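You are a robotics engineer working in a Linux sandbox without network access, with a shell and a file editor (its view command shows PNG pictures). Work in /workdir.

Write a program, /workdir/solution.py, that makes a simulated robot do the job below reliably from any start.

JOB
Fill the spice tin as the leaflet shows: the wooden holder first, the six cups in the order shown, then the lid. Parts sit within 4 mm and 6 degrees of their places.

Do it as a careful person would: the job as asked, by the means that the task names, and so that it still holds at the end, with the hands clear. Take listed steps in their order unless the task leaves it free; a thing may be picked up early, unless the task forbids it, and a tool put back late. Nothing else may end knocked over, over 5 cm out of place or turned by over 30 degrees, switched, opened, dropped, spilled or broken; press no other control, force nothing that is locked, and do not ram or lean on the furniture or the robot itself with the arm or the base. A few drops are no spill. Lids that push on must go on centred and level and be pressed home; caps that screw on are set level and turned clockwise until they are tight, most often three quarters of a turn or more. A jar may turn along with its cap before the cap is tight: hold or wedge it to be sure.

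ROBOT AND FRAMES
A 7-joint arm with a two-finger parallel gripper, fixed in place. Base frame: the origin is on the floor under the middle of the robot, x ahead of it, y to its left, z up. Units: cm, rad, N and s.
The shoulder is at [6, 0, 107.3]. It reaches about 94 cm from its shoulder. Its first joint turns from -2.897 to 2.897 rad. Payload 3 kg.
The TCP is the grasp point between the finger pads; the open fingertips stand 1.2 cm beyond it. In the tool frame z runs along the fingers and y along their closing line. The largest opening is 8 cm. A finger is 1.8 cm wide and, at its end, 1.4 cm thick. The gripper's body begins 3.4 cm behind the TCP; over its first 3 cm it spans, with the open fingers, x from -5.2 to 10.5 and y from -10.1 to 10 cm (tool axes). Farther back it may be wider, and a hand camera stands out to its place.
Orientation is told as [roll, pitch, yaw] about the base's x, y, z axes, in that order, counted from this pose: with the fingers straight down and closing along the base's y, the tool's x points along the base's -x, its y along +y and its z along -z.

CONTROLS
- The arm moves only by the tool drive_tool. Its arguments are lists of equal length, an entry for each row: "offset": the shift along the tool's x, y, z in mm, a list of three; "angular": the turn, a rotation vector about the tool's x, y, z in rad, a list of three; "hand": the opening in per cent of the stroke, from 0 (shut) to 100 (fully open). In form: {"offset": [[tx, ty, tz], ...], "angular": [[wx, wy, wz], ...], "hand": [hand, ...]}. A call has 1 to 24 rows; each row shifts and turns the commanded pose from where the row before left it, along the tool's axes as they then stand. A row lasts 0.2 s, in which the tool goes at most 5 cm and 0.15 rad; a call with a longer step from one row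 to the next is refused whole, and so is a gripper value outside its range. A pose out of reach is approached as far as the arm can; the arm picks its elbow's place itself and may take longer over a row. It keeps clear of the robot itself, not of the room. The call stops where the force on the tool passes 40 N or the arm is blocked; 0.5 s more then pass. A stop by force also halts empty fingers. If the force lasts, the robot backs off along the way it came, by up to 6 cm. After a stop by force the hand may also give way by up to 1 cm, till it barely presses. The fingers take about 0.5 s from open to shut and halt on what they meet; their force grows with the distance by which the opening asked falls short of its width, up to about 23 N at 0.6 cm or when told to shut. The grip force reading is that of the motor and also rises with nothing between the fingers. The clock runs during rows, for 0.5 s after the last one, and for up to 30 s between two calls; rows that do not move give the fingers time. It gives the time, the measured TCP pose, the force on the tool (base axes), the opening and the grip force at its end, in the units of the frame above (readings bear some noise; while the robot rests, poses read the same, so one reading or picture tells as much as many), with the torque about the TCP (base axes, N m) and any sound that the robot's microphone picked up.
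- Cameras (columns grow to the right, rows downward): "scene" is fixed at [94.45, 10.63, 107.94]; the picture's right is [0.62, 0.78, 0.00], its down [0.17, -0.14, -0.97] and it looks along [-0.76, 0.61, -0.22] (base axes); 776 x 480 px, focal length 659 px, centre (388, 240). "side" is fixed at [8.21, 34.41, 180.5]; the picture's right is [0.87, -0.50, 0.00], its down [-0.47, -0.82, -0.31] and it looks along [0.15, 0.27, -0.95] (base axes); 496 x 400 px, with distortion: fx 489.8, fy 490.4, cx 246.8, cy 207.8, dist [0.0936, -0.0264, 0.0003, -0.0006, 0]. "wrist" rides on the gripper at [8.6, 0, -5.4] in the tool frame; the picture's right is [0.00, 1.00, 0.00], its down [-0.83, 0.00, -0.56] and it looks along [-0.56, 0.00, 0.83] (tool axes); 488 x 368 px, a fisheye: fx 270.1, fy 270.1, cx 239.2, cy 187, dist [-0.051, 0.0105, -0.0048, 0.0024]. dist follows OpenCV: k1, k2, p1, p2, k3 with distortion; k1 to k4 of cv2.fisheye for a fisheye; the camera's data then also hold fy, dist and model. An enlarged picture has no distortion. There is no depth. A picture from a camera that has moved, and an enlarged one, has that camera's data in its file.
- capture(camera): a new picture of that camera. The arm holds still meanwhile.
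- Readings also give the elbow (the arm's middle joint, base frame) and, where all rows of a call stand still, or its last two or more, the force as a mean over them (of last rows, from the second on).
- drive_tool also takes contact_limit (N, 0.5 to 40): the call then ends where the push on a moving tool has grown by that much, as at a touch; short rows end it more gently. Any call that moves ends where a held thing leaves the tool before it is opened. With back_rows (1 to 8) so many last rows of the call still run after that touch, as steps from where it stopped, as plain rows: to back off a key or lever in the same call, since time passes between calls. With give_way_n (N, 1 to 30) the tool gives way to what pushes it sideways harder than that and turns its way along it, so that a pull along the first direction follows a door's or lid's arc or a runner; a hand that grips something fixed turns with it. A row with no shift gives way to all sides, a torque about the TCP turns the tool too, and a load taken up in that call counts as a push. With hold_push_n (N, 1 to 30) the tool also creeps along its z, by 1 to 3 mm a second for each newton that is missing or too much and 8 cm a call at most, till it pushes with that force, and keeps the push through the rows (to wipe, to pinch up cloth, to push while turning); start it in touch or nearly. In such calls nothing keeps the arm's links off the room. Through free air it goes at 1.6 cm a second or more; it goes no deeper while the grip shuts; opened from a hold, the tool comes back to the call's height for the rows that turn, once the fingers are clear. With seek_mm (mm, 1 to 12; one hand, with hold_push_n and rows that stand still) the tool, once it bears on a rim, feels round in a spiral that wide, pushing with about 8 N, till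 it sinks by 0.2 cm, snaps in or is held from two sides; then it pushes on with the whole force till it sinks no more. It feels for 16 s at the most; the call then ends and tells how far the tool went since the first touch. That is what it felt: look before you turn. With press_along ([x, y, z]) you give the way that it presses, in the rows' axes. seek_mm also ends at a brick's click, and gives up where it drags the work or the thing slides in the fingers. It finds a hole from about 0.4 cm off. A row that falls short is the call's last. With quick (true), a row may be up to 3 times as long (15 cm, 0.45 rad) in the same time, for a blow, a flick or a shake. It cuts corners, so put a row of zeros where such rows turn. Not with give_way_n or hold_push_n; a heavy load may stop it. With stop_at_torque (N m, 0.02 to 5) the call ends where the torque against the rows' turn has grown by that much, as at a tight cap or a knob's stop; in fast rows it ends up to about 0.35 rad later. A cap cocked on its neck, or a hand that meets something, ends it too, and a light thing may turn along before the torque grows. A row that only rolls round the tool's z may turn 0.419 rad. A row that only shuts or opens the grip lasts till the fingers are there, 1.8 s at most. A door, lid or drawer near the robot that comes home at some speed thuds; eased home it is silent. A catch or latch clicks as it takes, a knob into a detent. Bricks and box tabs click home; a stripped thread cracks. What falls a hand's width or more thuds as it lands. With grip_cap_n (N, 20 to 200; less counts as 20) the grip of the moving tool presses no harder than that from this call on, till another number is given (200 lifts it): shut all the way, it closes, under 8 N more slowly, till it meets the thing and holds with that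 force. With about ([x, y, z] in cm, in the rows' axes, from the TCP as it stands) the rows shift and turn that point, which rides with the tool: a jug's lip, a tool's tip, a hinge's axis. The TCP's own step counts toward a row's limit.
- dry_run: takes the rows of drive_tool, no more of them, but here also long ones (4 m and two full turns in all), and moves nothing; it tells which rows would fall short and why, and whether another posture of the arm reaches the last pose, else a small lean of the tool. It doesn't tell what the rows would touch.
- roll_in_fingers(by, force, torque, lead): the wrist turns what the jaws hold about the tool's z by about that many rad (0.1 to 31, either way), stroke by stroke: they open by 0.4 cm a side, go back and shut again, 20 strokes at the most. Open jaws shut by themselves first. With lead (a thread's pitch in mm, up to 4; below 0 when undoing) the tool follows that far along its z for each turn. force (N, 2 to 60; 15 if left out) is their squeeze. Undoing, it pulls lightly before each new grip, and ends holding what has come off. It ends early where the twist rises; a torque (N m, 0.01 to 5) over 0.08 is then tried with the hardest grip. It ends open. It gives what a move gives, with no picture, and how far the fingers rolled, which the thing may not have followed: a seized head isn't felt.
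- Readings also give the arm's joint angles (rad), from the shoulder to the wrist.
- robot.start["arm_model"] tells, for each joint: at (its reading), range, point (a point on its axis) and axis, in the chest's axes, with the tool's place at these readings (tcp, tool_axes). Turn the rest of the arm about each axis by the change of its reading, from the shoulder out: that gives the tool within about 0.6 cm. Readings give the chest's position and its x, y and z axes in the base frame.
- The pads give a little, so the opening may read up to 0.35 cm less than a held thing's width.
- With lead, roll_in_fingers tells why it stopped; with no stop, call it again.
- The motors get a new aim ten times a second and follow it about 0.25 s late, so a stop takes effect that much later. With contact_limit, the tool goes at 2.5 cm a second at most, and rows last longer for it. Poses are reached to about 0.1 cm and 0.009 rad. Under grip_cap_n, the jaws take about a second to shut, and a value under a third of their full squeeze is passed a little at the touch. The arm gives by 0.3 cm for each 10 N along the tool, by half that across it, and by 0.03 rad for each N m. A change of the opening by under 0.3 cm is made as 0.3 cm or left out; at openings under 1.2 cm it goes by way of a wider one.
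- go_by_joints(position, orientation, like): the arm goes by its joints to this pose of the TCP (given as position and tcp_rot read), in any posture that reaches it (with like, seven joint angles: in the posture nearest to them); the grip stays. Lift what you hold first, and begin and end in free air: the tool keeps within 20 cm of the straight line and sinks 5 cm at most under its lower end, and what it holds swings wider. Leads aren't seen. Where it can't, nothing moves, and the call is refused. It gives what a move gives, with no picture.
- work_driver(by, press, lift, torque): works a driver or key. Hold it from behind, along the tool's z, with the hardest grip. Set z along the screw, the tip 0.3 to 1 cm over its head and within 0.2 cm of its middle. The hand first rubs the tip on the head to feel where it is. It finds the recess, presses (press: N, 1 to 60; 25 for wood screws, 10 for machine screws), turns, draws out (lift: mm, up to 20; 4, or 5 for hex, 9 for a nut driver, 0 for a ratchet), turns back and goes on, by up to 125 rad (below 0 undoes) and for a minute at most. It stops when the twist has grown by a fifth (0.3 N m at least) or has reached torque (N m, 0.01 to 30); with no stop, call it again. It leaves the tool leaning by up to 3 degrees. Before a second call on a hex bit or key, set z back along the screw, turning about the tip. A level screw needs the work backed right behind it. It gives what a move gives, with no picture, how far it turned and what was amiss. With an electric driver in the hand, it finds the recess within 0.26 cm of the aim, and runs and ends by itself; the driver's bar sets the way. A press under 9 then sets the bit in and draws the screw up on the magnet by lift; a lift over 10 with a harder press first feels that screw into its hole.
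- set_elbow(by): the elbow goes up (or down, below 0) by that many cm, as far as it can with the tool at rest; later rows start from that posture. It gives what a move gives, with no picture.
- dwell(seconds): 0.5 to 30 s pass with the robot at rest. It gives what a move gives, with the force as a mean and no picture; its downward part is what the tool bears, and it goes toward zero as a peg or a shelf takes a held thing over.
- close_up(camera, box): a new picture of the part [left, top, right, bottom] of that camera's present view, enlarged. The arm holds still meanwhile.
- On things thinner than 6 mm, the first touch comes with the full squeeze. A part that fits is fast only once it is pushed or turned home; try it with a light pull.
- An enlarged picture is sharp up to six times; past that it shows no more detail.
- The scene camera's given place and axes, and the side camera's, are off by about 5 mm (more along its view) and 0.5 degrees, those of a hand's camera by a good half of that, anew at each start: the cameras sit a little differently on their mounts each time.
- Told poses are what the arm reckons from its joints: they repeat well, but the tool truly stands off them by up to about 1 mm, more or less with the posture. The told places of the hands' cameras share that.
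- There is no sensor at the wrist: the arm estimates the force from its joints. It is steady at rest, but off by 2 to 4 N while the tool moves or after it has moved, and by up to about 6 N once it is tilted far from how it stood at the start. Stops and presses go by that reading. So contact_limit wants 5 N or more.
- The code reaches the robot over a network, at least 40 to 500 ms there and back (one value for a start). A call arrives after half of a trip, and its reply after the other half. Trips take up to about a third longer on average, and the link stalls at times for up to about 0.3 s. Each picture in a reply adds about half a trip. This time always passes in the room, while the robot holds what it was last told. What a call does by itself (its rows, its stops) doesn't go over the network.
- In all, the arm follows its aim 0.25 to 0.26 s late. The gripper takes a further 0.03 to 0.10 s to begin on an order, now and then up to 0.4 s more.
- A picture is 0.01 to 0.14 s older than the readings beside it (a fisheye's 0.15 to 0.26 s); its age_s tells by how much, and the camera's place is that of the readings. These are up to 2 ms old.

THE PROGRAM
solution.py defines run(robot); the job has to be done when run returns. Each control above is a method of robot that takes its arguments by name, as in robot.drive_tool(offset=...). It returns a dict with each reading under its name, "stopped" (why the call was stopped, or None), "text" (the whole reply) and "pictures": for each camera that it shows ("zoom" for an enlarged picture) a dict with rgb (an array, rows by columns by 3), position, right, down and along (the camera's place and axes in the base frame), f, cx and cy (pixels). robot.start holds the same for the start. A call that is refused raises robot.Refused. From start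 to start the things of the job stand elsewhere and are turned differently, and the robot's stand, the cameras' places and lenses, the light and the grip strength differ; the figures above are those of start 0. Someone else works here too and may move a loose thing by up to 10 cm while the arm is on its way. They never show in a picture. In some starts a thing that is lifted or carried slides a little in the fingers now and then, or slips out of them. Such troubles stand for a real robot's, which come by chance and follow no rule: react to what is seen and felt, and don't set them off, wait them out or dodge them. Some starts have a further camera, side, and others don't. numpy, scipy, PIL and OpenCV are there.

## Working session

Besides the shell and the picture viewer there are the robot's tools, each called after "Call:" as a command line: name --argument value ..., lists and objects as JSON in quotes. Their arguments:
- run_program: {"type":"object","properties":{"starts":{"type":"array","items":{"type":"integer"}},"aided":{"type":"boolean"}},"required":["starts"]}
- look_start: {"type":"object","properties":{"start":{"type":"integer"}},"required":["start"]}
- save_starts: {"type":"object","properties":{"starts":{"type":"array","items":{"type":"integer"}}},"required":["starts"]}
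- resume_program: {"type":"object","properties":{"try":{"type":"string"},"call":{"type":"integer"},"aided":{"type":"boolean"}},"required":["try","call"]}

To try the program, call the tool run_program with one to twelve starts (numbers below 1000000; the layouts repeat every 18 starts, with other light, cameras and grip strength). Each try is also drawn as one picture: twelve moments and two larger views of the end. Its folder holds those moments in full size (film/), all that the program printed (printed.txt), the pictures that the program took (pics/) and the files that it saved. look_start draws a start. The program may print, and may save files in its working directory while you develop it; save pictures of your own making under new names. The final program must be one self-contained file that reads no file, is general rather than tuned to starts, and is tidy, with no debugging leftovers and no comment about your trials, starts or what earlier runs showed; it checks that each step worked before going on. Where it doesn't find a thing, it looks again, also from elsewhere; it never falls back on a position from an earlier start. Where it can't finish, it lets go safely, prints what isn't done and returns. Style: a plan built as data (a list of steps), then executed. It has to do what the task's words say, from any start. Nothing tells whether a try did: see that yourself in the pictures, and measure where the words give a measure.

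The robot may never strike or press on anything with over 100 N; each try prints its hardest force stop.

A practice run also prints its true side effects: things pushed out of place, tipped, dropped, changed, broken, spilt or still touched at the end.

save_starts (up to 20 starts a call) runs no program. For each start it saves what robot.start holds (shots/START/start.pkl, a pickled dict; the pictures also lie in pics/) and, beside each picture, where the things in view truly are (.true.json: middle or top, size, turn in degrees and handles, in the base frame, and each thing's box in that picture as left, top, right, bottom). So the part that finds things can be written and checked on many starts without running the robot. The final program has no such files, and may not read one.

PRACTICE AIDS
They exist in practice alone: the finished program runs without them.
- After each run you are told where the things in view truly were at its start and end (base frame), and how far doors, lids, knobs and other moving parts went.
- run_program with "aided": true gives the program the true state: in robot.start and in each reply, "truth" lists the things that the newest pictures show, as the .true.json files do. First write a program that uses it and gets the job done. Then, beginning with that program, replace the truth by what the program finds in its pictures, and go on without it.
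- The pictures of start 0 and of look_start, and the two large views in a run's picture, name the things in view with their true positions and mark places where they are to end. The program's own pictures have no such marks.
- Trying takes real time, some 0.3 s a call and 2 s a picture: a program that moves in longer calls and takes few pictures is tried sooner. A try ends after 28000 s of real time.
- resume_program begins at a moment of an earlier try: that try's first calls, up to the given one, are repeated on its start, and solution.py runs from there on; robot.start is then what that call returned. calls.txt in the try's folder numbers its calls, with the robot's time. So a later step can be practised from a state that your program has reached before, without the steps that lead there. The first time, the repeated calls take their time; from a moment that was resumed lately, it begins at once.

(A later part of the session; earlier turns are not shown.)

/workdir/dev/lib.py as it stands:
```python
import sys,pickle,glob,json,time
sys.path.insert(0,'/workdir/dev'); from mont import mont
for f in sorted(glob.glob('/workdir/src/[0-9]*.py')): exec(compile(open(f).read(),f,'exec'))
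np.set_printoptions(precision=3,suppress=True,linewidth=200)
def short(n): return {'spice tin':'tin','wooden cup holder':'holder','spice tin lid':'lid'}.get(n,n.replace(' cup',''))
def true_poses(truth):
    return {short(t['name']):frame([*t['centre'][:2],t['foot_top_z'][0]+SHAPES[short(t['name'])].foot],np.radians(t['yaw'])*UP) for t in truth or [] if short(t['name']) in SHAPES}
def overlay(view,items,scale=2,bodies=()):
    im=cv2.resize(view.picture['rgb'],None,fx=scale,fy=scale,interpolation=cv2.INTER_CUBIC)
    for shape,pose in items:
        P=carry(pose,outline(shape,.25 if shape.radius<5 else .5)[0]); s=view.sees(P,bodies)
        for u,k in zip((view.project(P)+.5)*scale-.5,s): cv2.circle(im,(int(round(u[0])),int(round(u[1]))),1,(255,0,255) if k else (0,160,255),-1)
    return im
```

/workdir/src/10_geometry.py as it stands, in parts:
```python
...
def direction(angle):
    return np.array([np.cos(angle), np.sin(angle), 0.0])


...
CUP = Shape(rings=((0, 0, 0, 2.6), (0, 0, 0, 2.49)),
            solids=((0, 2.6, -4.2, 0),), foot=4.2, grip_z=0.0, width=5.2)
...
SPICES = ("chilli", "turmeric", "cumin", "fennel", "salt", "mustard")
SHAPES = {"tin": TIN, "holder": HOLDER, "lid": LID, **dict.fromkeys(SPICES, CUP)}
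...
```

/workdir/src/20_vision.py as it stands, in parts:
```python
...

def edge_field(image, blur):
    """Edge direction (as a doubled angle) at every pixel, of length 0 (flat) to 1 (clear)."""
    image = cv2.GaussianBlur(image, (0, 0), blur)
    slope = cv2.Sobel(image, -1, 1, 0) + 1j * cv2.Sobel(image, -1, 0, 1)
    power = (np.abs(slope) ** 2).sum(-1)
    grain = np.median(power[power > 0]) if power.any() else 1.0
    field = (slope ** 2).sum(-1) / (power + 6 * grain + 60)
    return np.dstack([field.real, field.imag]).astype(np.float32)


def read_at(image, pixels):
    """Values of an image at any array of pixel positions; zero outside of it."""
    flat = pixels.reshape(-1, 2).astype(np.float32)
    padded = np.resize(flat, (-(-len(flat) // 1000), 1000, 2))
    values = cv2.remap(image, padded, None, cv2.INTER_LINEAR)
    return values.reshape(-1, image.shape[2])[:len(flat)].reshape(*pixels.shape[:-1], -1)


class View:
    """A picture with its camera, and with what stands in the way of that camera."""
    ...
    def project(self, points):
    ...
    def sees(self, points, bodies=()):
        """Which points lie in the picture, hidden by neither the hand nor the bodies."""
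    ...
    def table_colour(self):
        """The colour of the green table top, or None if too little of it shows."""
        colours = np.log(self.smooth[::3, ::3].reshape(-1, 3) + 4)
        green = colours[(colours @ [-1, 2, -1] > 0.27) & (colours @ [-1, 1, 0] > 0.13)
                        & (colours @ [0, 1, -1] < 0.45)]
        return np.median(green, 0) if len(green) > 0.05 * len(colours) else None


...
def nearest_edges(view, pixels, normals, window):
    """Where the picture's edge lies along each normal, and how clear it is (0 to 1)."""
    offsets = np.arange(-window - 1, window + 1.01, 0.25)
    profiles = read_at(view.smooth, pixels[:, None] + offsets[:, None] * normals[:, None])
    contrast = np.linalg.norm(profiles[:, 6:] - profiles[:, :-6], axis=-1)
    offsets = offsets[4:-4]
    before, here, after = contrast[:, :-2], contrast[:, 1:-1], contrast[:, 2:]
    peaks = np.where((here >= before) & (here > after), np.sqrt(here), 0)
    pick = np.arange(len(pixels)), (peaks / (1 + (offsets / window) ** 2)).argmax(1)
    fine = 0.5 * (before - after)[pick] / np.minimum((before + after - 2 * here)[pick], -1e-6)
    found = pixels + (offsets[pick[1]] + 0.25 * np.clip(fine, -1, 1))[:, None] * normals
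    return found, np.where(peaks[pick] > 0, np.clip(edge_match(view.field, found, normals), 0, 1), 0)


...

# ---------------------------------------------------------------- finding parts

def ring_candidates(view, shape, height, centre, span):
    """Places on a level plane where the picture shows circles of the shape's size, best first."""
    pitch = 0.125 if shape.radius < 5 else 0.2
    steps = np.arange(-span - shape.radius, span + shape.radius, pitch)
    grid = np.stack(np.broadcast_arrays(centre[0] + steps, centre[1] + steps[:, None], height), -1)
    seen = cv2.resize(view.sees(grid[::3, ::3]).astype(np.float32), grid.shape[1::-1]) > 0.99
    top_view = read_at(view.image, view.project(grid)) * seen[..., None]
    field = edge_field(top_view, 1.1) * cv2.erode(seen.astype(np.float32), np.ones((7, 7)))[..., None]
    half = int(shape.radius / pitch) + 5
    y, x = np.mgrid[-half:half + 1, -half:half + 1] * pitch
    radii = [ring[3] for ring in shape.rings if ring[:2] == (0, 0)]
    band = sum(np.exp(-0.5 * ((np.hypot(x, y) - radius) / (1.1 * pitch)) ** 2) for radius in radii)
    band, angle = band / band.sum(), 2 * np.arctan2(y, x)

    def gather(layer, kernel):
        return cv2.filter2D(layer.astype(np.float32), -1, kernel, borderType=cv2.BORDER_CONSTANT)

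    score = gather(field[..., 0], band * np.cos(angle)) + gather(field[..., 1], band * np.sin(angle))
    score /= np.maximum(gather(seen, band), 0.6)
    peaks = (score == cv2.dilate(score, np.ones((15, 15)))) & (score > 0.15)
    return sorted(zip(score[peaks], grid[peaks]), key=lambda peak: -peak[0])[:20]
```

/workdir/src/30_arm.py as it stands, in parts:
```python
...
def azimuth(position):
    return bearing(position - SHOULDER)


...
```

View /tmp/a.png

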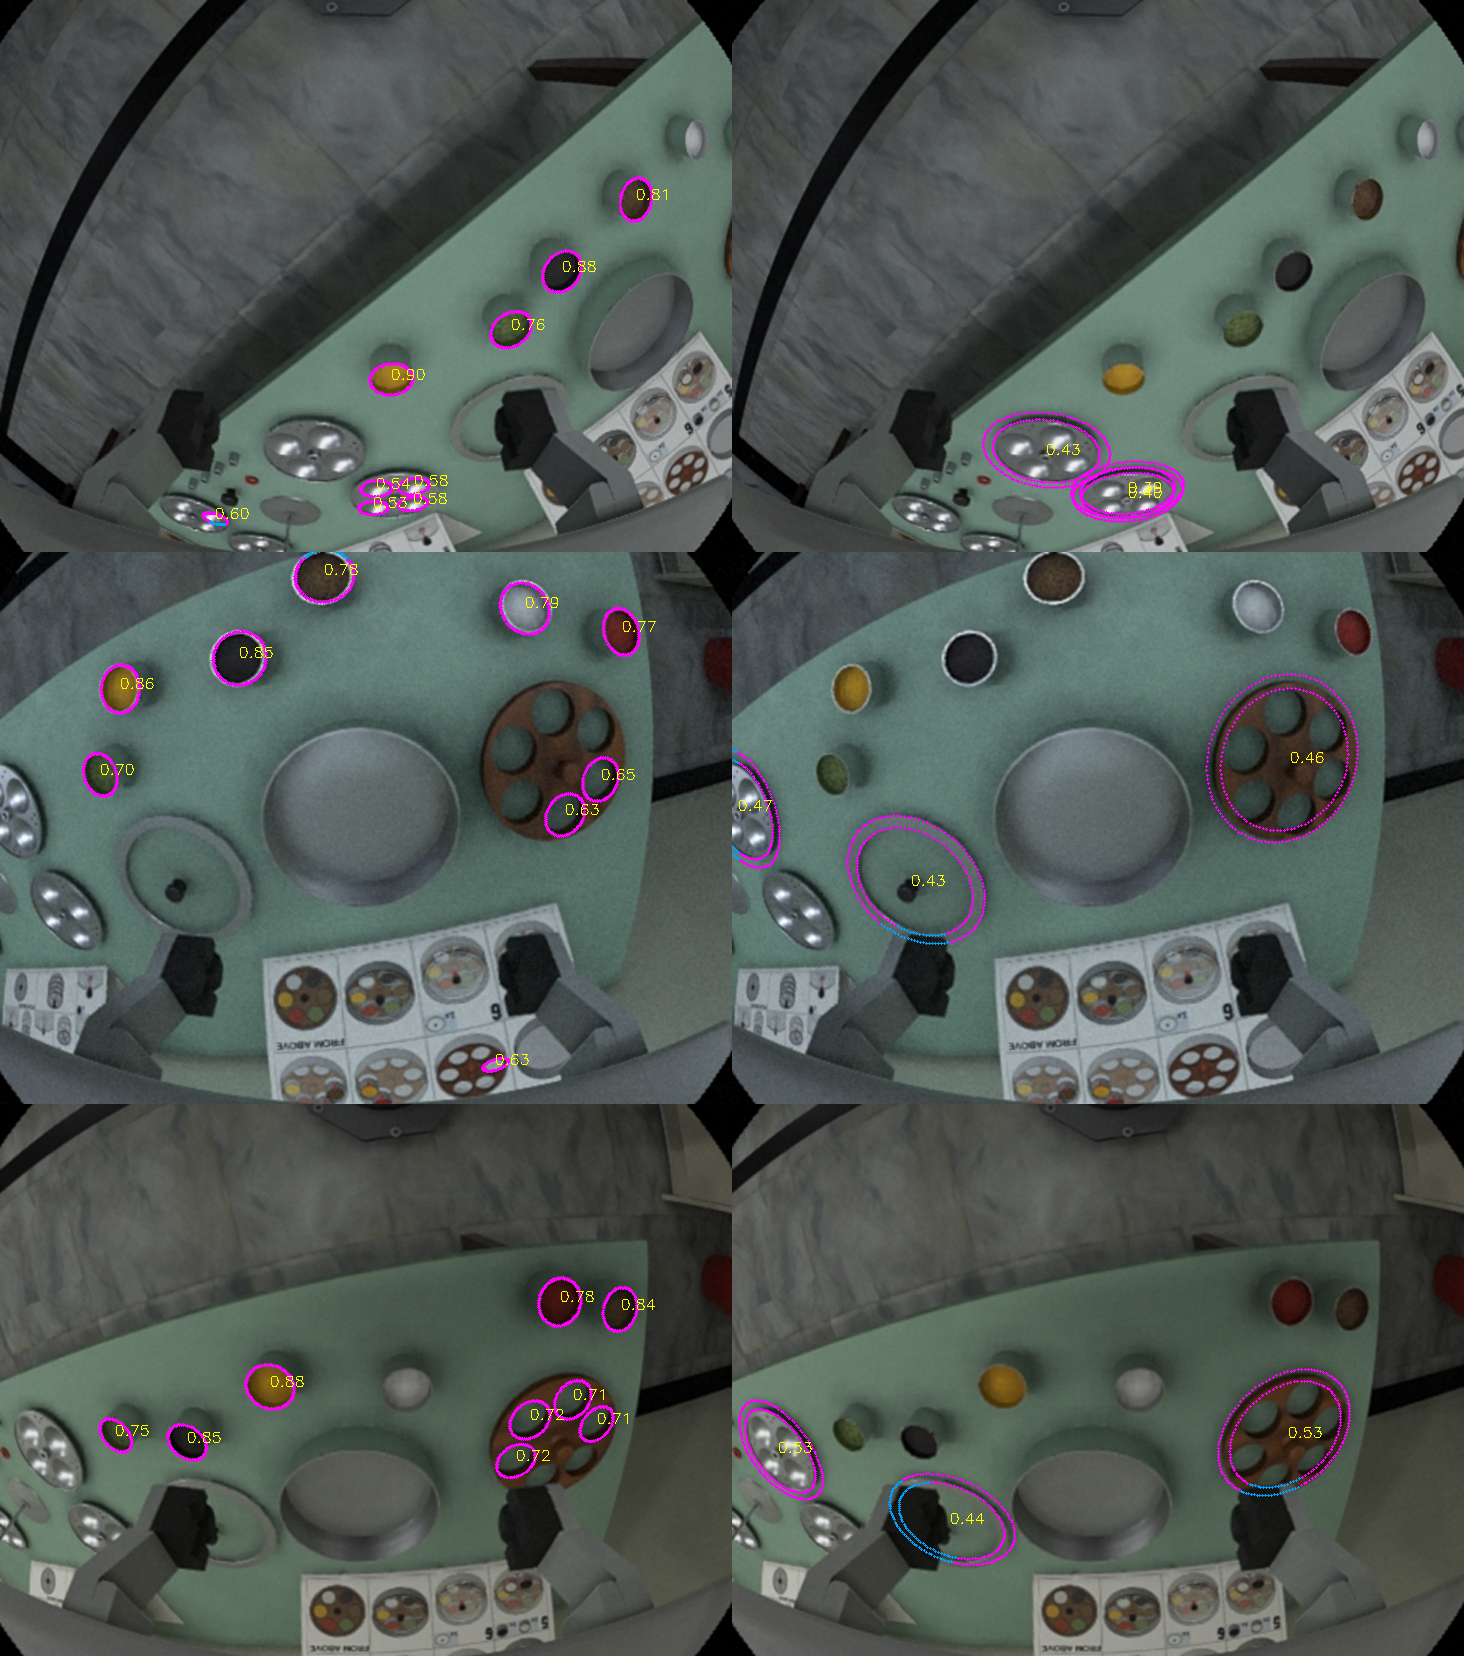

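```bash
cd /workdir; python3 - <<'E'
s=open('src/20_vision.py').read()
i=s.index('# ---------------------------------------------------------------- finding parts')
s=s[:i]+'''# ---------------------------------------------------------------- finding parts

# Against the table top: log red/green, log blue/green, log green; then the tolerance of each.
COLOURS = {
    "table": ((0.0, 0.0, -0.2), (0.09, 0.11, 1.2)),
    "steel": ((0.15, 0.09, 0.1), (0.08, 0.11, 0.9)),
    "wood": ((0.55, -0.22, -0.9), (0.22, 0.22, 0.8)),
    "chilli": ((1.05, 0.0, -1.25), (0.45, 0.25, 0.9)),
    "turmeric": ((0.47, -1.0, -0.35), (0.2, 0.42, 0.8)),
    "cumin": ((0.41, -0.18, -1.05), (0.13, 0.18, 0.75)),
    "fennel": ((0.04, -0.36, -0.65), (0.12, 0.2, 0.75)),
    "salt": ((0.16, 0.11, -0.05), (0.08, 0.1, 0.6)),
    "mustard": ((0.21, 0.12, -1.35), (0.14, 0.15, 0.6)),
}
# How a part looks from above: in each zone (from radius, to radius) a colour shows or does not.
ZONES = {
    "tin": (("table", False, 7.5, 9.7), ("table", True, 10.4, 11.4)),
    "holder": (("wood", True, 0, 3.3), ("wood", True, 8.7, 9.3), ("wood", False, 10.5, 11.5)),
    "lid": (("steel", True, 8.7, 9.8), ("steel", False, 4.0, 7.8)),
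    **{name: ((name, True, 0, 2.1), (name, False, 3.0, 3.8)) for name in SPICES},
}


def likeness(colours, name):
    """From 0 to 1: how much log colours, taken against the table's, look like the named one."""
    middle, tolerance = COLOURS[name]
    misses = (colours @ np.array([[1, -1, 0], [0, -1, 1], [0, 1, 0]]).T - middle) / tolerance
    return 1 / (1 + (misses ** 2).sum(-1) ** 2)


def spot(view, names, height, centre, span, table_colour, bodies=()):
    """Where parts of one shape show best on a level plane: {name: (score, position)}."""
    shape = SHAPES[names[0]]
    pitch = 0.15 if shape is CUP else 0.2
    half = int((shape.radius + 2) / pitch)
    steps = pitch * np.arange(-int(span / pitch) - half, int(span / pitch) + half + 1)
    grid = np.stack(np.broadcast_arrays(centre[0] + steps, centre[1] + steps[:, None], height), -1)
    seen = cv2.resize(view.sees(grid[::4, ::4], bodies).astype(np.float32), grid.shape[1::-1]) > 0.99
    pixels = view.project(grid)
    field = edge_field(read_at(view.image, pixels) * seen[..., None], 1.0)
    colours = np.log(read_at(view.smooth, pixels) + 4) - table_colour
    y, x = np.mgrid[-half:half + 1, -half:half + 1] * pitch
    radius, angle = np.hypot(x, y), 2 * np.arctan2(y, x)

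    def gather(layer, kernel):
        return cv2.filter2D((layer * seen).astype(np.float32), -1, kernel, borderType=cv2.BORDER_CONSTANT)

    def mean_over(zone, *layers):
        total = sum(gather(layer, zone * weight) for layer, weight in layers)
        return np.clip(total / np.maximum(gather(seen, zone), 0.4 * zone.sum()), 0, 1)

    rims = sum(np.exp(-0.5 * ((radius - ring[3]) / (1.2 * pitch)) ** 2)
               for ring in shape.rings if ring[:2] == (0, 0))
    roundness = mean_over(rims, (field[..., 0], np.cos(angle)), (field[..., 1], np.sin(angle)))
    found = {}
    for name in names:
        score = roundness[half:-half, half:-half].copy()
        for colour, shows, inner, outer in ZONES[name]:
            match = likeness(colours, colour)
            zone = 1.0 * ((radius >= inner) & (radius <= outer))
            score *= mean_over(zone, (match if shows else 1 - match, 1))[half:-half, half:-half]
        best = np.unravel_index(score.argmax(), score.shape)
        found[name] = float(score[best]), grid[half:-half, half:-half][best]
    return found

'''
s=s.replace('''    image = cv2.GaussianBlur(image, (0, 0), blur)
''','''    image = cv2.GaussianBlur(cv2.transform(image, VIVID), (0, 0), blur)
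''').replace('''def edge_field(''','''VIVID = 2 * np.eye(3) - 1 / 3     # doubles hue against brightness: steel differs little else


def edge_field(''',1).replace("contrast = np.linalg.norm(profiles[:, 6:] - profiles[:, :-6], axis=-1)","contrast = np.linalg.norm((profiles[:, 6:] - profiles[:, :-6]) @ VIVID, axis=-1)")
open('src/20_vision.py','w').write(s)
E
cat > dev/c3.py <<'E'
exec(open('dev/lib.py').read())
import collections
views=[]
for f in sorted(glob.glob('runs/005*/log.pkl')):
    log=pickle.load(open(f,'rb')); T={}
    for l in log: T.update(true_poses(l['truth']))
    for l in log:
        if l['cam']=='wrist' and (l['tag']=='survey' or l['tag'].startswith('look')): views.append((l['pic'],l['tool'],T,l['tag'][:4]))
for i in range(18):
    s=pickle.load(open(f'shots/{i}/start.pkl','rb')); T={}
    for c in ('scene','side'): T.update(true_poses(json.load(open(f'shots/{i}/pics/000_{c}.true.json'))['things']))
    for c in ('scene','side'): views.append((s['pictures'][c],None,T,c))
S=collections.defaultdict(list);F=collections.defaultdict(list); t0=time.time()
for pic,tool,T,tag in views:
    v=View(pic,tool=tool,opening=8); tc=v.table_colour()
    if tc is None: print('none',tag); continue
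    c=v.position+22*direction(azimuth(v.position)) if tag=='surv' else v.position if tag=='look' else T['tin'][:3,3]
    for names in (SPICES,['tin'],['lid'],['holder']):
        for n,(s,p) in spot(v,names,74+SHAPES[names[0]].foot,c,50 if tag!='look' else 30,tc).items():
            e=np.linalg.norm(p-T[n][:3,3])
            if e<(2 if tool is not None else 5): S[tag,n].append(s)
            else: F[tag,n].append(s)
print((time.time()-t0)/len(views))
for k in sorted(S): print(k,len(S[k]),np.percentile(S[k],[0,10,25,50]).round(2),'false',len(F[k]),np.sort(F[k])[::-1][:3].round(2))
E
python3 dev/c3.py
```

```text
1.1389023833804661
('look', 'chilli') 6 [0.68 0.71 0.74 0.78] false 30 [0.39 0.32 0.29]
('look', 'cumin') 2 [0.72 0.73 0.74 0.76] false 34 [0.27 0.22 0.18]
('look', 'fennel') 12 [0.05 0.17 0.49 0.59] false 24 [0.12 0.06 0.05]
('look', 'holder') 23 [0.13 0.16 0.24 0.38] false 13 [0.02 0.01 0.01]
('look', 'lid') 23 [0.18 0.43 0.47 0.53] false 13 [0.17 0.12 0.12]
('look', 'mustard') 8 [0.13 0.16 0.4  0.6 ] false 28 [0.14 0.11 0.11]
('look', 'salt') 6 [0.28 0.43 0.58 0.63] false 30 [0.39 0.38 0.37]
('look', 'tin') 27 [0.19 0.37 0.42 0.44] false 9 [0.41 0.21 0.19]
('look', 'turmeric') 8 [0.5  0.56 0.68 0.78] false 28 [0.09 0.09 0.08]
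('scene', 'chilli') 18 [0.21 0.37 0.48 0.56] false 0 []
('scene', 'cumin') 18 [0.14 0.39 0.53 0.59] false 0 []
('scene', 'fennel') 18 [0.17 0.47 0.54 0.65] false 0 []
('scene', 'holder') 17 [0.17 0.2  0.24 0.44] false 1 [0.19]
('scene', 'lid') 18 [0.16 0.3  0.41 0.53] false 0 []
('scene', 'mustard') 18 [0.42 0.46 0.52 0.66] false 0 []
('scene', 'salt') 18 [0.3  0.33 0.39 0.52] false 0 []
('scene', 'tin') 15 [0.31 0.32 0.34 0.42] false 3 [0.5  0.46 0.25]
('scene', 'turmeric') 18 [0.51 0.56 0.6  0.76] false 0 []
('side', 'chilli') 18 [0.37 0.61 0.78 0.83] false 0 []
('side', 'cumin') 18 [0.16 0.61 0.66 0.69] false 0 []
('side', 'fennel') 18 [0.49 0.57 0.64 0.66] false 0 []
('side', 'holder') 18 [0.02 0.21 0.44 0.57] false 0 []
('side', 'lid') 18 [0.51 0.62 0.64 0.68] false 0 []
('side', 'mustard') 18 [0.18 0.65 0.68 0.73] false 0 []
('side', 'salt') 14 [0.4  0.55 0.57 0.6 ] false 4 [0.34 0.26 0.24]
('side', 'tin') 15 [0.54 0.56 0.58 0.61] false 3 [0.62 0.41 0.35]
('side', 'turmeric') 18 [0.65 0.74 0.8  0.85] false 0 []
('surv', 'chilli') 12 [0.75 0.76 0.8  0.86] false 6 [0.11 0.11 0.1 ]
('surv', 'cumin') 16 [0.55 0.7  0.73 0.77] false 2 [0.14 0.13]
('surv', 'fennel') 13 [0.52 0.61 0.62 0.66] false 5 [0.06 0.05 0.05]
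('surv', 'holder') 14 [0.17 0.45 0.54 0.6 ] false 4 [0.05 0.01 0.  ]
('surv', 'lid') 12 [0.12 0.24 0.28 0.37] false 6 [0.28 0.17 0.17]
('surv', 'mustard') 17 [0.53 0.58 0.68 0.74] false 1 [0.2]
('surv', 'salt') 16 [0.47 0.5  0.54 0.64] false 2 [0.16 0.14]
('surv', 'tin') 13 [0.41 0.44 0.46 0.5 ] false 5 [0.61 0.48 0.48]
('surv', 'turmeric') 14 [0.77 0.78 0.8  0.85] false 4 [0.05 0.05 0.04]
```

```bash
cd /workdir && ls -la . src dev runs && cat src/10_geometry.py
```

```text
.:
total 44
drwxr-xr-x  8 agent agent  4096 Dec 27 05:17 .
drwxr-xr-x 22 root  root   4096 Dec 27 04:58 ..
drwxr-xr-x  2 agent agent  4096 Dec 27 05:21 dev
drwxr-xr-x  2 agent agent  4096 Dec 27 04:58 pics
drwxr-xr-x 11 agent agent  4096 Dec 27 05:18 runs
drwxr-xr-x 20 agent agent  4096 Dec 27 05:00 shots
-rw-r--r--  1 agent agent 10593 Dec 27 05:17 solution.py
drwxr-xr-x  2 agent agent  4096 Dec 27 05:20 src
drwxr-xr-x  3 agent agent  4096 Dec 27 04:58 start0

dev:
total 56
drwxr-xr-x 2 agent agent 4096 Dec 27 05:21 .
drwxr-xr-x 8 agent agent 4096 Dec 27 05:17 ..
-rw-r--r-- 1 agent agent 2875 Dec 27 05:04 base.py
-rw-r--r-- 1 agent agent 2032 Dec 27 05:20 c1.py
-rw-r--r-- 1 agent agent  572 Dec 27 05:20 c2.py
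-rw-r--r-- 1 agent agent 1423 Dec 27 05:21 c3.py
-rw-r--r-- 1 agent agent 1863 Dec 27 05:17 gather.py
-rw-r--r-- 1 agent agent  985 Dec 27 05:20 lib.py
-rw-r--r-- 1 agent agent 3247 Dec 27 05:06 m1.py
-rw-r--r-- 1 agent agent 3376 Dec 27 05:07 m2.py
-rw-r--r-- 1 agent agent  573 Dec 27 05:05 mont.py
-rw-r--r-- 1 agent agent  370 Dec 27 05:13 show.py
-rw-r--r-- 1 agent agent 1301 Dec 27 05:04 t1.py
-rw-r--r-- 1 agent agent 3488 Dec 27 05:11 t2.py

runs:
total 44
drwxr-xr-x 11 agent agent 4096 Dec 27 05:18 .
drwxr-xr-x  8 agent agent 4096 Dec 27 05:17 ..
drwxr-xr-x  4 agent agent 4096 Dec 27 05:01 002_start2
drwxr-xr-x  4 agent agent 4096 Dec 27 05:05 003_start9
drwxr-xr-x  4 agent agent 4096 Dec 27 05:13 004_start9
drwxr-xr-x  4 agent agent 4096 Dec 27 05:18 005_start0
drwxr-xr-x  4 agent agent 4096 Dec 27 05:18 005_start11
drwxr-xr-x  4 agent agent 4096 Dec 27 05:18 005_start13
drwxr-xr-x  4 agent agent 4096 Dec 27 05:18 005_start16
drwxr-xr-x  4 agent agent 4096 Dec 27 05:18 005_start2
drwxr-xr-x  4 agent agent 4096 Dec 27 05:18 005_start8

src:
total 36
drwxr-xr-x 2 agent agent  4096 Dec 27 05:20 .
drwxr-xr-x 8 agent agent  4096 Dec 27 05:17 ..
-rw-r--r-- 1 agent agent  3975 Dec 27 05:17 10_geometry.py
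-rw-r--r-- 1 agent agent 13011 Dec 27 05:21 20_vision.py
-rw-r--r-- 1 agent agent  4755 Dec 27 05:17 30_arm.py
"""Fill the spice tin as its leaflet shows: the holder, the six cups, then the lid.

Every part is found with the hand camera, measured again in the fingers, lowered under a
force guard and checked in a new picture. Units: cm, rad, N. Poses are 4 x 4 matrices.
"""
from dataclasses import dataclass, replace

import cv2
import numpy as np
from scipy.optimize import least_squares
from scipy.spatial.transform import Rotation

UP = np.array([0.0, 0.0, 1.0])


# ---------------------------------------------------------------- poses

def frame(position=(0, 0, 0), turn=(0, 0, 0)):
    """The pose with this position and rotation vector."""
    pose = np.eye(4)
    pose[:3, :3] = Rotation.from_rotvec(turn).as_matrix()
    pose[:3, 3] = position
    return pose


def nudge(pose, shift=(0, 0, 0), turn=(0, 0, 0)):
    """The pose shifted along, and turned on the spot about, the base's axes."""
    moved = frame(pose[:3, 3] + shift, turn)
    moved[:3, :3] = moved[:3, :3] @ pose[:3, :3]
    return moved


def carry(pose, points):
    return points @ pose[:3, :3].T + pose[:3, 3]


def relative(pose, other):
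    return np.linalg.inv(pose) @ other


def bearing(vector):
    return np.arctan2(vector[1], vector[0])


def direction(angle):
    return np.array([np.cos(angle), np.sin(angle), 0.0])


def wrap(angle, period=2 * np.pi):
    return (angle + period / 2) % period - period / 2


def tilt(pose):
    return np.arccos(np.clip(pose[2, 2], -1, 1))


def apart(pose, other):
    """Distance between two poses as seen from above."""
    return np.linalg.norm(pose[:2, 3] - other[:2, 3])


def circle(centre, radius, count):
    angles = np.linspace(0, 2 * np.pi, count, endpoint=False)
    return centre + radius * np.column_stack([np.cos(angles), np.sin(angles), 0 * angles])


# ---------------------------------------------------------------- parts

@dataclass(frozen=True)
class Shape:
    """A round part. Its origin is the middle of its top face's edges, z points up."""
    rings: tuple        # visible circular edges: x, y, z, radius
    solids: tuple       # tubes about its axis: inner radius, outer radius, bottom, top
    foot: float         # from the origin down to what it stands on
    grip_z: float = 0   # height at which the fingers take it
    width: float = 0    # its width there

    @property
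    def radius(self):
        return self.rings[0][3]


HOLE_RING, HOLE_RADIUS, TIN_FLOOR = 6.2, 2.7, 0.4
HOLES = circle(np.zeros(3), HOLE_RING, 6)
CUP = Shape(rings=((0, 0, 0, 2.6), (0, 0, 0, 2.49)),
            solids=((0, 2.6, -4.2, 0),), foot=4.2, grip_z=0.0, width=5.2)
HOLDER = Shape(rings=((0, 0, 0, 9.4), *((*hole, HOLE_RADIUS) for hole in HOLES)),
               solids=((0, 9.4, -1.8, 0), (0, 1.25, 0, 2.5)), foot=1.8, grip_z=2.0, width=2.5)
LID = Shape(rings=((0, 0, 0, 10.05), (0, 0, 0, 8.47)),
            solids=((8.4, 10.05, -0.9, 0), (0, 1.25, 0, 2.4)), foot=0.9, grip_z=1.9, width=2.5)
TIN = Shape(rings=((0, 0, 0, 10.0), (0, 0, 0, 9.755)), solids=((9.75, 10.0, -5.2, 0),), foot=5.2)
SPICES = ("chilli", "turmeric", "cumin", "fennel", "salt", "mustard")
SHAPES = {"tin": TIN, "holder": HOLDER, "lid": LID, **dict.fromkeys(SPICES, CUP)}
TABLE_HEIGHT = 74.0     # nominal; measured anew with the camera's mount


def distance_to(bodies, points):
    """Distance of each point from the nearest of the bodies, given as (solids, pose)."""
    nearest = np.full(points.shape[:-1], np.inf)
    for solids, pose in bodies:
        local = (points - pose[:3, 3]) @ pose[:3, :3]
        radius, height = np.hypot(local[..., 0], local[..., 1]), local[..., 2]
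        for inner, outer, bottom, top in solids:
            across = np.maximum(radius - outer, inner - radius if inner else -np.inf)
            along = np.maximum(height - top, bottom - height)
            outside = np.hypot(np.maximum(across, 0), np.maximum(along, 0))
            nearest = np.minimum(nearest, outside + np.minimum(np.maximum(across, along), 0))
    return nearest
```

```bash
cd /workdir && cat src/20_vision.py
```

```text
# ---------------------------------------------------------------- pictures

VIVID = 2 * np.eye(3) - 1 / 3     # doubles hue against brightness: steel differs little else


def edge_field(image, blur):
    """Edge direction (as a doubled angle) at every pixel, of length 0 (flat) to 1 (clear)."""
    image = cv2.GaussianBlur(cv2.transform(image, VIVID), (0, 0), blur)
    slope = cv2.Sobel(image, -1, 1, 0) + 1j * cv2.Sobel(image, -1, 0, 1)
    power = (np.abs(slope) ** 2).sum(-1)
    grain = np.median(power[power > 0]) if power.any() else 1.0
    field = (slope ** 2).sum(-1) / (power + 6 * grain + 60)
    return np.dstack([field.real, field.imag]).astype(np.float32)


def read_at(image, pixels):
    """Values of an image at any array of pixel positions; zero outside of it."""
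    flat = pixels.reshape(-1, 2).astype(np.float32)
    padded = np.resize(flat, (-(-len(flat) // 1000), 1000, 2))
    values = cv2.remap(image, padded, None, cv2.INTER_LINEAR)
    return values.reshape(-1, image.shape[2])[:len(flat)].reshape(*pixels.shape[:-1], -1)


class View:
    """A picture with its camera, and with what stands in the way of that camera."""

    def __init__(self, picture, mount=np.zeros(6), tool=None, opening=0.0):
        self.picture, self.tool, self.opening = picture, tool, opening
        self.image = picture["rgb"].astype(np.float32)
        told = np.column_stack([picture[axis] for axis in ("right", "down", "along")])
        self.position = picture["position"] + told @ mount[:3]
        self.axes = (Rotation.from_matrix(told) * Rotation.from_rotvec(mount[3:])).as_matrix()
        self.smooth = cv2.GaussianBlur(self.image, (0, 0), 0.8)
        self.field = edge_field(self.image, 0.9)

    def project(self, points):
        lens = self.picture
        x, y, z = np.moveaxis((points - self.position) @ self.axes, -1, 0)
        if lens.get("model") == "fisheye":
            across = np.hypot(x, y) + 1e-9
            angle = np.arctan2(across, z)
            scale = angle * np.polyval([*lens["dist"][::-1], 1], np.minimum(angle, 1.3) ** 2) / across
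        else:
            scale = 1 / np.maximum(z, 1e-3)
            if lens.get("model") == "radial":
                spread = np.minimum((x * x + y * y) * scale ** 2, 1)
                scale = scale * np.polyval([lens["dist"][1], lens["dist"][0], 1], spread)
        return np.stack([lens["f"] * x * scale + lens["cx"] - 0.5,
                         lens.get("fy", lens["f"]) * y * scale + lens["cy"] - 0.5], -1)

    def sees(self, points, bodies=()):
        """Which points lie in the picture, hidden by neither the hand nor the bodies."""
        pixels = self.project(points)
        size = np.array(self.image.shape[1::-1])
        seen = np.all((pixels > 4) & (pixels < size - 5), -1)
        if self.picture.get("model") == "fisheye":
            seen &= np.linalg.norm(pixels - size / 2, axis=-1) < 0.56 * size[0]
        rays = self.position - points
        if self.tool is not None:
            eye, ahead = (self.position - self.tool[:3, 3]) @ self.tool[:3, :3], -rays @ self.tool[:3, :3]
            for depth in (1.0, 0.3, -0.5, -1.3, -2.1, -3.3):
                share = (depth - eye[2]) / np.maximum(ahead[..., 2], 1e-6)
                x, y = eye[0] + share * ahead[..., 0], np.abs(eye[1] + share * ahead[..., 1])
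                finger = np.abs(y - self.opening / 2 - finger_thickness(depth) / 2)
                finger = (np.abs(x) < 1.4) & (finger < finger_thickness(depth) / 2 + 0.2)
                seen &= ~((share < 1) & (finger | ((depth < -3) & (x < 2.6))))
        if len(bodies):
            rays = rays / np.linalg.norm(rays, axis=-1, keepdims=True)
            along = points[..., None, :] + rays[..., None, :] * np.arange(0.1, 14, 0.25)[:, None]
            seen &= distance_to(bodies, along).min(-1) > 0.12
        return seen

    def colour_at(self, points):
        return np.log(read_at(self.smooth, self.project(points)) + 4)

    def table_colour(self):
        """The colour of the green table top, or None if too little of it shows."""
        colours = np.log(self.smooth[::3, ::3].reshape(-1, 3) + 4)
        green = colours[(colours @ [-1, 2, -1] > 0.27) & (colours @ [-1, 1, 0] > 0.13)
                        & (colours @ [0, 1, -1] < 0.45)]
        return np.median(green, 0) if len(green) > 0.05 * len(colours) else None


def finger_thickness(depth):
    """How thick a finger is at this depth along the tool's z."""
    return np.interp(depth, [-2.1, -0.3, 1.2], [2.7, 1.75, 1.45])


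# ---------------------------------------------------------------- measuring a part

def outline(shape, spacing):
    """Points along a shape's edges, and the edges' directions there."""
    points, tangents = [], []
    for x, y, z, radius in shape.rings:
        spokes = circle(np.zeros(3), 1.0, int(2 * np.pi * radius / spacing))
        points.append([x, y, z] + radius * spokes)
        tangents.append(np.cross(UP, spokes))
    return np.vstack(points), np.vstack(tangents)


def image_normals(view, points, tangents):
    along = view.project(points + 0.01 * tangents) - view.project(points)
    along /= np.linalg.norm(along, axis=-1, keepdims=True) + 1e-12
    return np.stack([along[..., 1], -along[..., 0]], -1)


def edge_match(field, pixels, normals):
    """How well the edge field agrees with edges of these normals at these pixels."""
    doubled = np.stack([normals[..., 0] ** 2 - normals[..., 1] ** 2, 2 * normals.prod(-1)], -1)
    return (read_at(field, pixels) * doubled).sum(-1)


def search_pose(view, points, tangents, pose, spread):
    """Poses within the spread whose edges fall best on the picture's, by narrowing samples."""
    random = np.random.default_rng(0)
    world = carry(pose, points)
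    normals = image_normals(view, world, tangents @ pose[:3, :3].T)
    arms = world - pose[:3, 3]
    moves = [np.tile(axis, (len(arms), 1)) for axis in np.eye(3)] + [np.cross(axis, arms) for axis in np.eye(3)]
    rates = [((view.project(world + 0.01 * move) - view.project(world)) * normals).sum(-1) / 0.01 for move in moves]
    pixels_per_unit = np.sqrt(np.mean(np.square(rates), 1)) + 1e-6
    best, reach = np.zeros((1, 6)), np.array(spread, float)
    blur = max(1.5, (reach * pixels_per_unit).max() / 6)
    while True:
        trials = np.repeat(best, 2400 // len(best), 0)
        trials = np.vstack([best, trials + random.uniform(-1, 1, trials.shape) * reach])
        trials = np.clip(trials, -1.2 * np.array(spread), 1.2 * np.array(spread))
        turned = arms @ Rotation.from_rotvec(trials[:, 3:]).as_matrix().transpose(0, 2, 1)
        pixels = view.project(turned + pose[:3, 3] + trials[:, None, :3])
        score = edge_match(cv2.GaussianBlur(view.field, (0, 0), blur), pixels, normals).mean(-1)
        best = trials[np.argsort(-score)[:24]]
        if blur < 0.8:
            return nudge(pose, best[0, :3], best[0, 3:])
        reach = np.minimum(reach, 1.6 * blur / pixels_per_unit)
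        blur /= 2


def nearest_edges(view, pixels, normals, window):
    """Where the picture's edge lies along each normal, and how clear it is (0 to 1)."""
    offsets = np.arange(-window - 1, window + 1.01, 0.25)
    profiles = read_at(view.smooth, pixels[:, None] + offsets[:, None] * normals[:, None])
    contrast = np.linalg.norm((profiles[:, 6:] - profiles[:, :-6]) @ VIVID, axis=-1)
    offsets = offsets[4:-4]
    before, here, after = contrast[:, :-2], contrast[:, 1:-1], contrast[:, 2:]
    peaks = np.where((here >= before) & (here > after), np.sqrt(here), 0)
    pick = np.arange(len(pixels)), (peaks / (1 + (offsets / window) ** 2)).argmax(1)
    fine = 0.5 * (before - after)[pick] / np.minimum((before + after - 2 * here)[pick], -1e-6)
    found = pixels + (offsets[pick[1]] + 0.25 * np.clip(fine, -1, 1))[:, None] * normals
    return found, np.where(peaks[pick] > 0, np.clip(edge_match(view.field, found, normals), 0, 1), 0)


def fit(view, shape, guess, spread, bodies=()):
    """The pose near the guess that lays the shape's edges on the picture's.

    The spread bounds the shift along and the turn about the base's axes. Returns the pose and
    the share of its visible edges that the picture confirms.
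    """
    spread = np.maximum(spread, 1e-4)
    points, tangents = outline(shape, 0.12 if shape.radius < 5 else 0.3)
    seen = view.sees(carry(guess, points), bodies)
    if seen.mean() < 0.12:
        return guess, 0.0
    few = np.flatnonzero(seen)[::max(1, seen.sum() // 110)]
    start = search_pose(view, points[few], tangents[few], guess, spread)
    change = np.r_[start[:3, 3] - guess[:3, 3],
                   Rotation.from_matrix(start[:3, :3] @ guess[:3, :3].T).as_rotvec()]
    seen = view.sees(carry(start, points), bodies)
    if seen.mean() < 0.12:
        return guess, 0.0
    points, tangents = points[seen], tangents[seen]

    def placed(change):
        return nudge(guess, change[:3], change[3:])

    def misses(change):
        return ((view.project(carry(placed(change), points)) - edges) * normals).sum(-1)

    for window in (2.5, 2.0, 1.5, 1.5):
        world = carry(placed(change), points)
        normals = image_normals(view, world, tangents @ placed(change)[:3, :3].T)
        edges, clear = nearest_edges(view, view.project(world), normals, window)
        for _ in range(3):
            weights = clear / (1 + (misses(change) / (0.35 * window)) ** 2)
            change = least_squares(lambda c: np.r_[np.sqrt(weights) * misses(c), 2 * c / spread],
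                                   change, x_scale=spread, method="lm", max_nfev=30).x
    return placed(change), float(np.mean((np.abs(misses(change)) < 0.9) & (clear > 0.25)))


# ---------------------------------------------------------------- finding parts

# Against the table top: log red/green, log blue/green, log green; then the tolerance of each.
COLOURS = {
    "table": ((0.0, 0.0, -0.2), (0.09, 0.11, 1.2)),
    "steel": ((0.15, 0.09, 0.1), (0.08, 0.11, 0.9)),
    "wood": ((0.55, -0.22, -0.9), (0.22, 0.22, 0.8)),
    "chilli": ((1.05, 0.0, -1.25), (0.45, 0.25, 0.9)),
    "turmeric": ((0.47, -1.0, -0.35), (0.2, 0.42, 0.8)),
    "cumin": ((0.41, -0.18, -1.05), (0.13, 0.18, 0.75)),
    "fennel": ((0.04, -0.36, -0.65), (0.12, 0.2, 0.75)),
    "salt": ((0.16, 0.11, -0.05), (0.08, 0.1, 0.6)),
    "mustard": ((0.21, 0.12, -1.35), (0.14, 0.15, 0.6)),
}
# How a part looks from above: in each zone (from radius, to radius) a colour shows or does not.
ZONES = {
    "tin": (("table", False, 7.5, 9.7), ("table", True, 10.4, 11.4)),
    "holder": (("wood", True, 0, 3.3), ("wood", True, 8.7, 9.3), ("wood", False, 10.5, 11.5)),
    "lid": (("steel", True, 8.7, 9.8), ("steel", False, 4.0, 7.8)),
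    **{name: ((name, True, 0, 2.1), (name, False, 3.0, 3.8)) for name in SPICES},
}


def likeness(colours, name):
    """From 0 to 1: how much log colours, taken against the table's, look like the named one."""
    middle, tolerance = COLOURS[name]
    misses = (colours @ np.array([[1, -1, 0], [0, -1, 1], [0, 1, 0]]).T - middle) / tolerance
    return 1 / (1 + (misses ** 2).sum(-1) ** 2)


def spot(view, names, height, centre, span, table_colour, bodies=()):
    """Where parts of one shape show best on a level plane: {name: (score, position)}."""
    shape = SHAPES[names[0]]
    pitch = 0.15 if shape is CUP else 0.2
    half = int((shape.radius + 2) / pitch)
    steps = pitch * np.arange(-int(span / pitch) - half, int(span / pitch) + half + 1)
    grid = np.stack(np.broadcast_arrays(centre[0] + steps, centre[1] + steps[:, None], height), -1)
    seen = cv2.resize(view.sees(grid[::4, ::4], bodies).astype(np.float32), grid.shape[1::-1]) > 0.99
    pixels = view.project(grid)
    field = edge_field(read_at(view.image, pixels) * seen[..., None], 1.0)
    colours = np.log(read_at(view.smooth, pixels) + 4) - table_colour
    y, x = np.mgrid[-half:half + 1, -half:half + 1] * pitch
    radius, angle = np.hypot(x, y), 2 * np.arctan2(y, x)

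    def gather(layer, kernel):
        return cv2.filter2D((layer * seen).astype(np.float32), -1, kernel, borderType=cv2.BORDER_CONSTANT)

    def mean_over(zone, *layers):
        total = sum(gather(layer, zone * weight) for layer, weight in layers)
        return np.clip(total / np.maximum(gather(seen, zone), 0.4 * zone.sum()), 0, 1)

    rims = sum(np.exp(-0.5 * ((radius - ring[3]) / (1.2 * pitch)) ** 2)
               for ring in shape.rings if ring[:2] == (0, 0))
    roundness = mean_over(rims, (field[..., 0], np.cos(angle)), (field[..., 1], np.sin(angle)))
    found = {}
    for name in names:
        score = roundness[half:-half, half:-half].copy()
        for colour, shows, inner, outer in ZONES[name]:
            match = likeness(colours, colour)
            zone = 1.0 * ((radius >= inner) & (radius <= outer))
            score *= mean_over(zone, (match if shows else 1 - match, 1))[half:-half, half:-half]
        best = np.unravel_index(score.argmax(), score.shape)
        found[name] = float(score[best]), grid[half:-half, half:-half][best]
    return found
```

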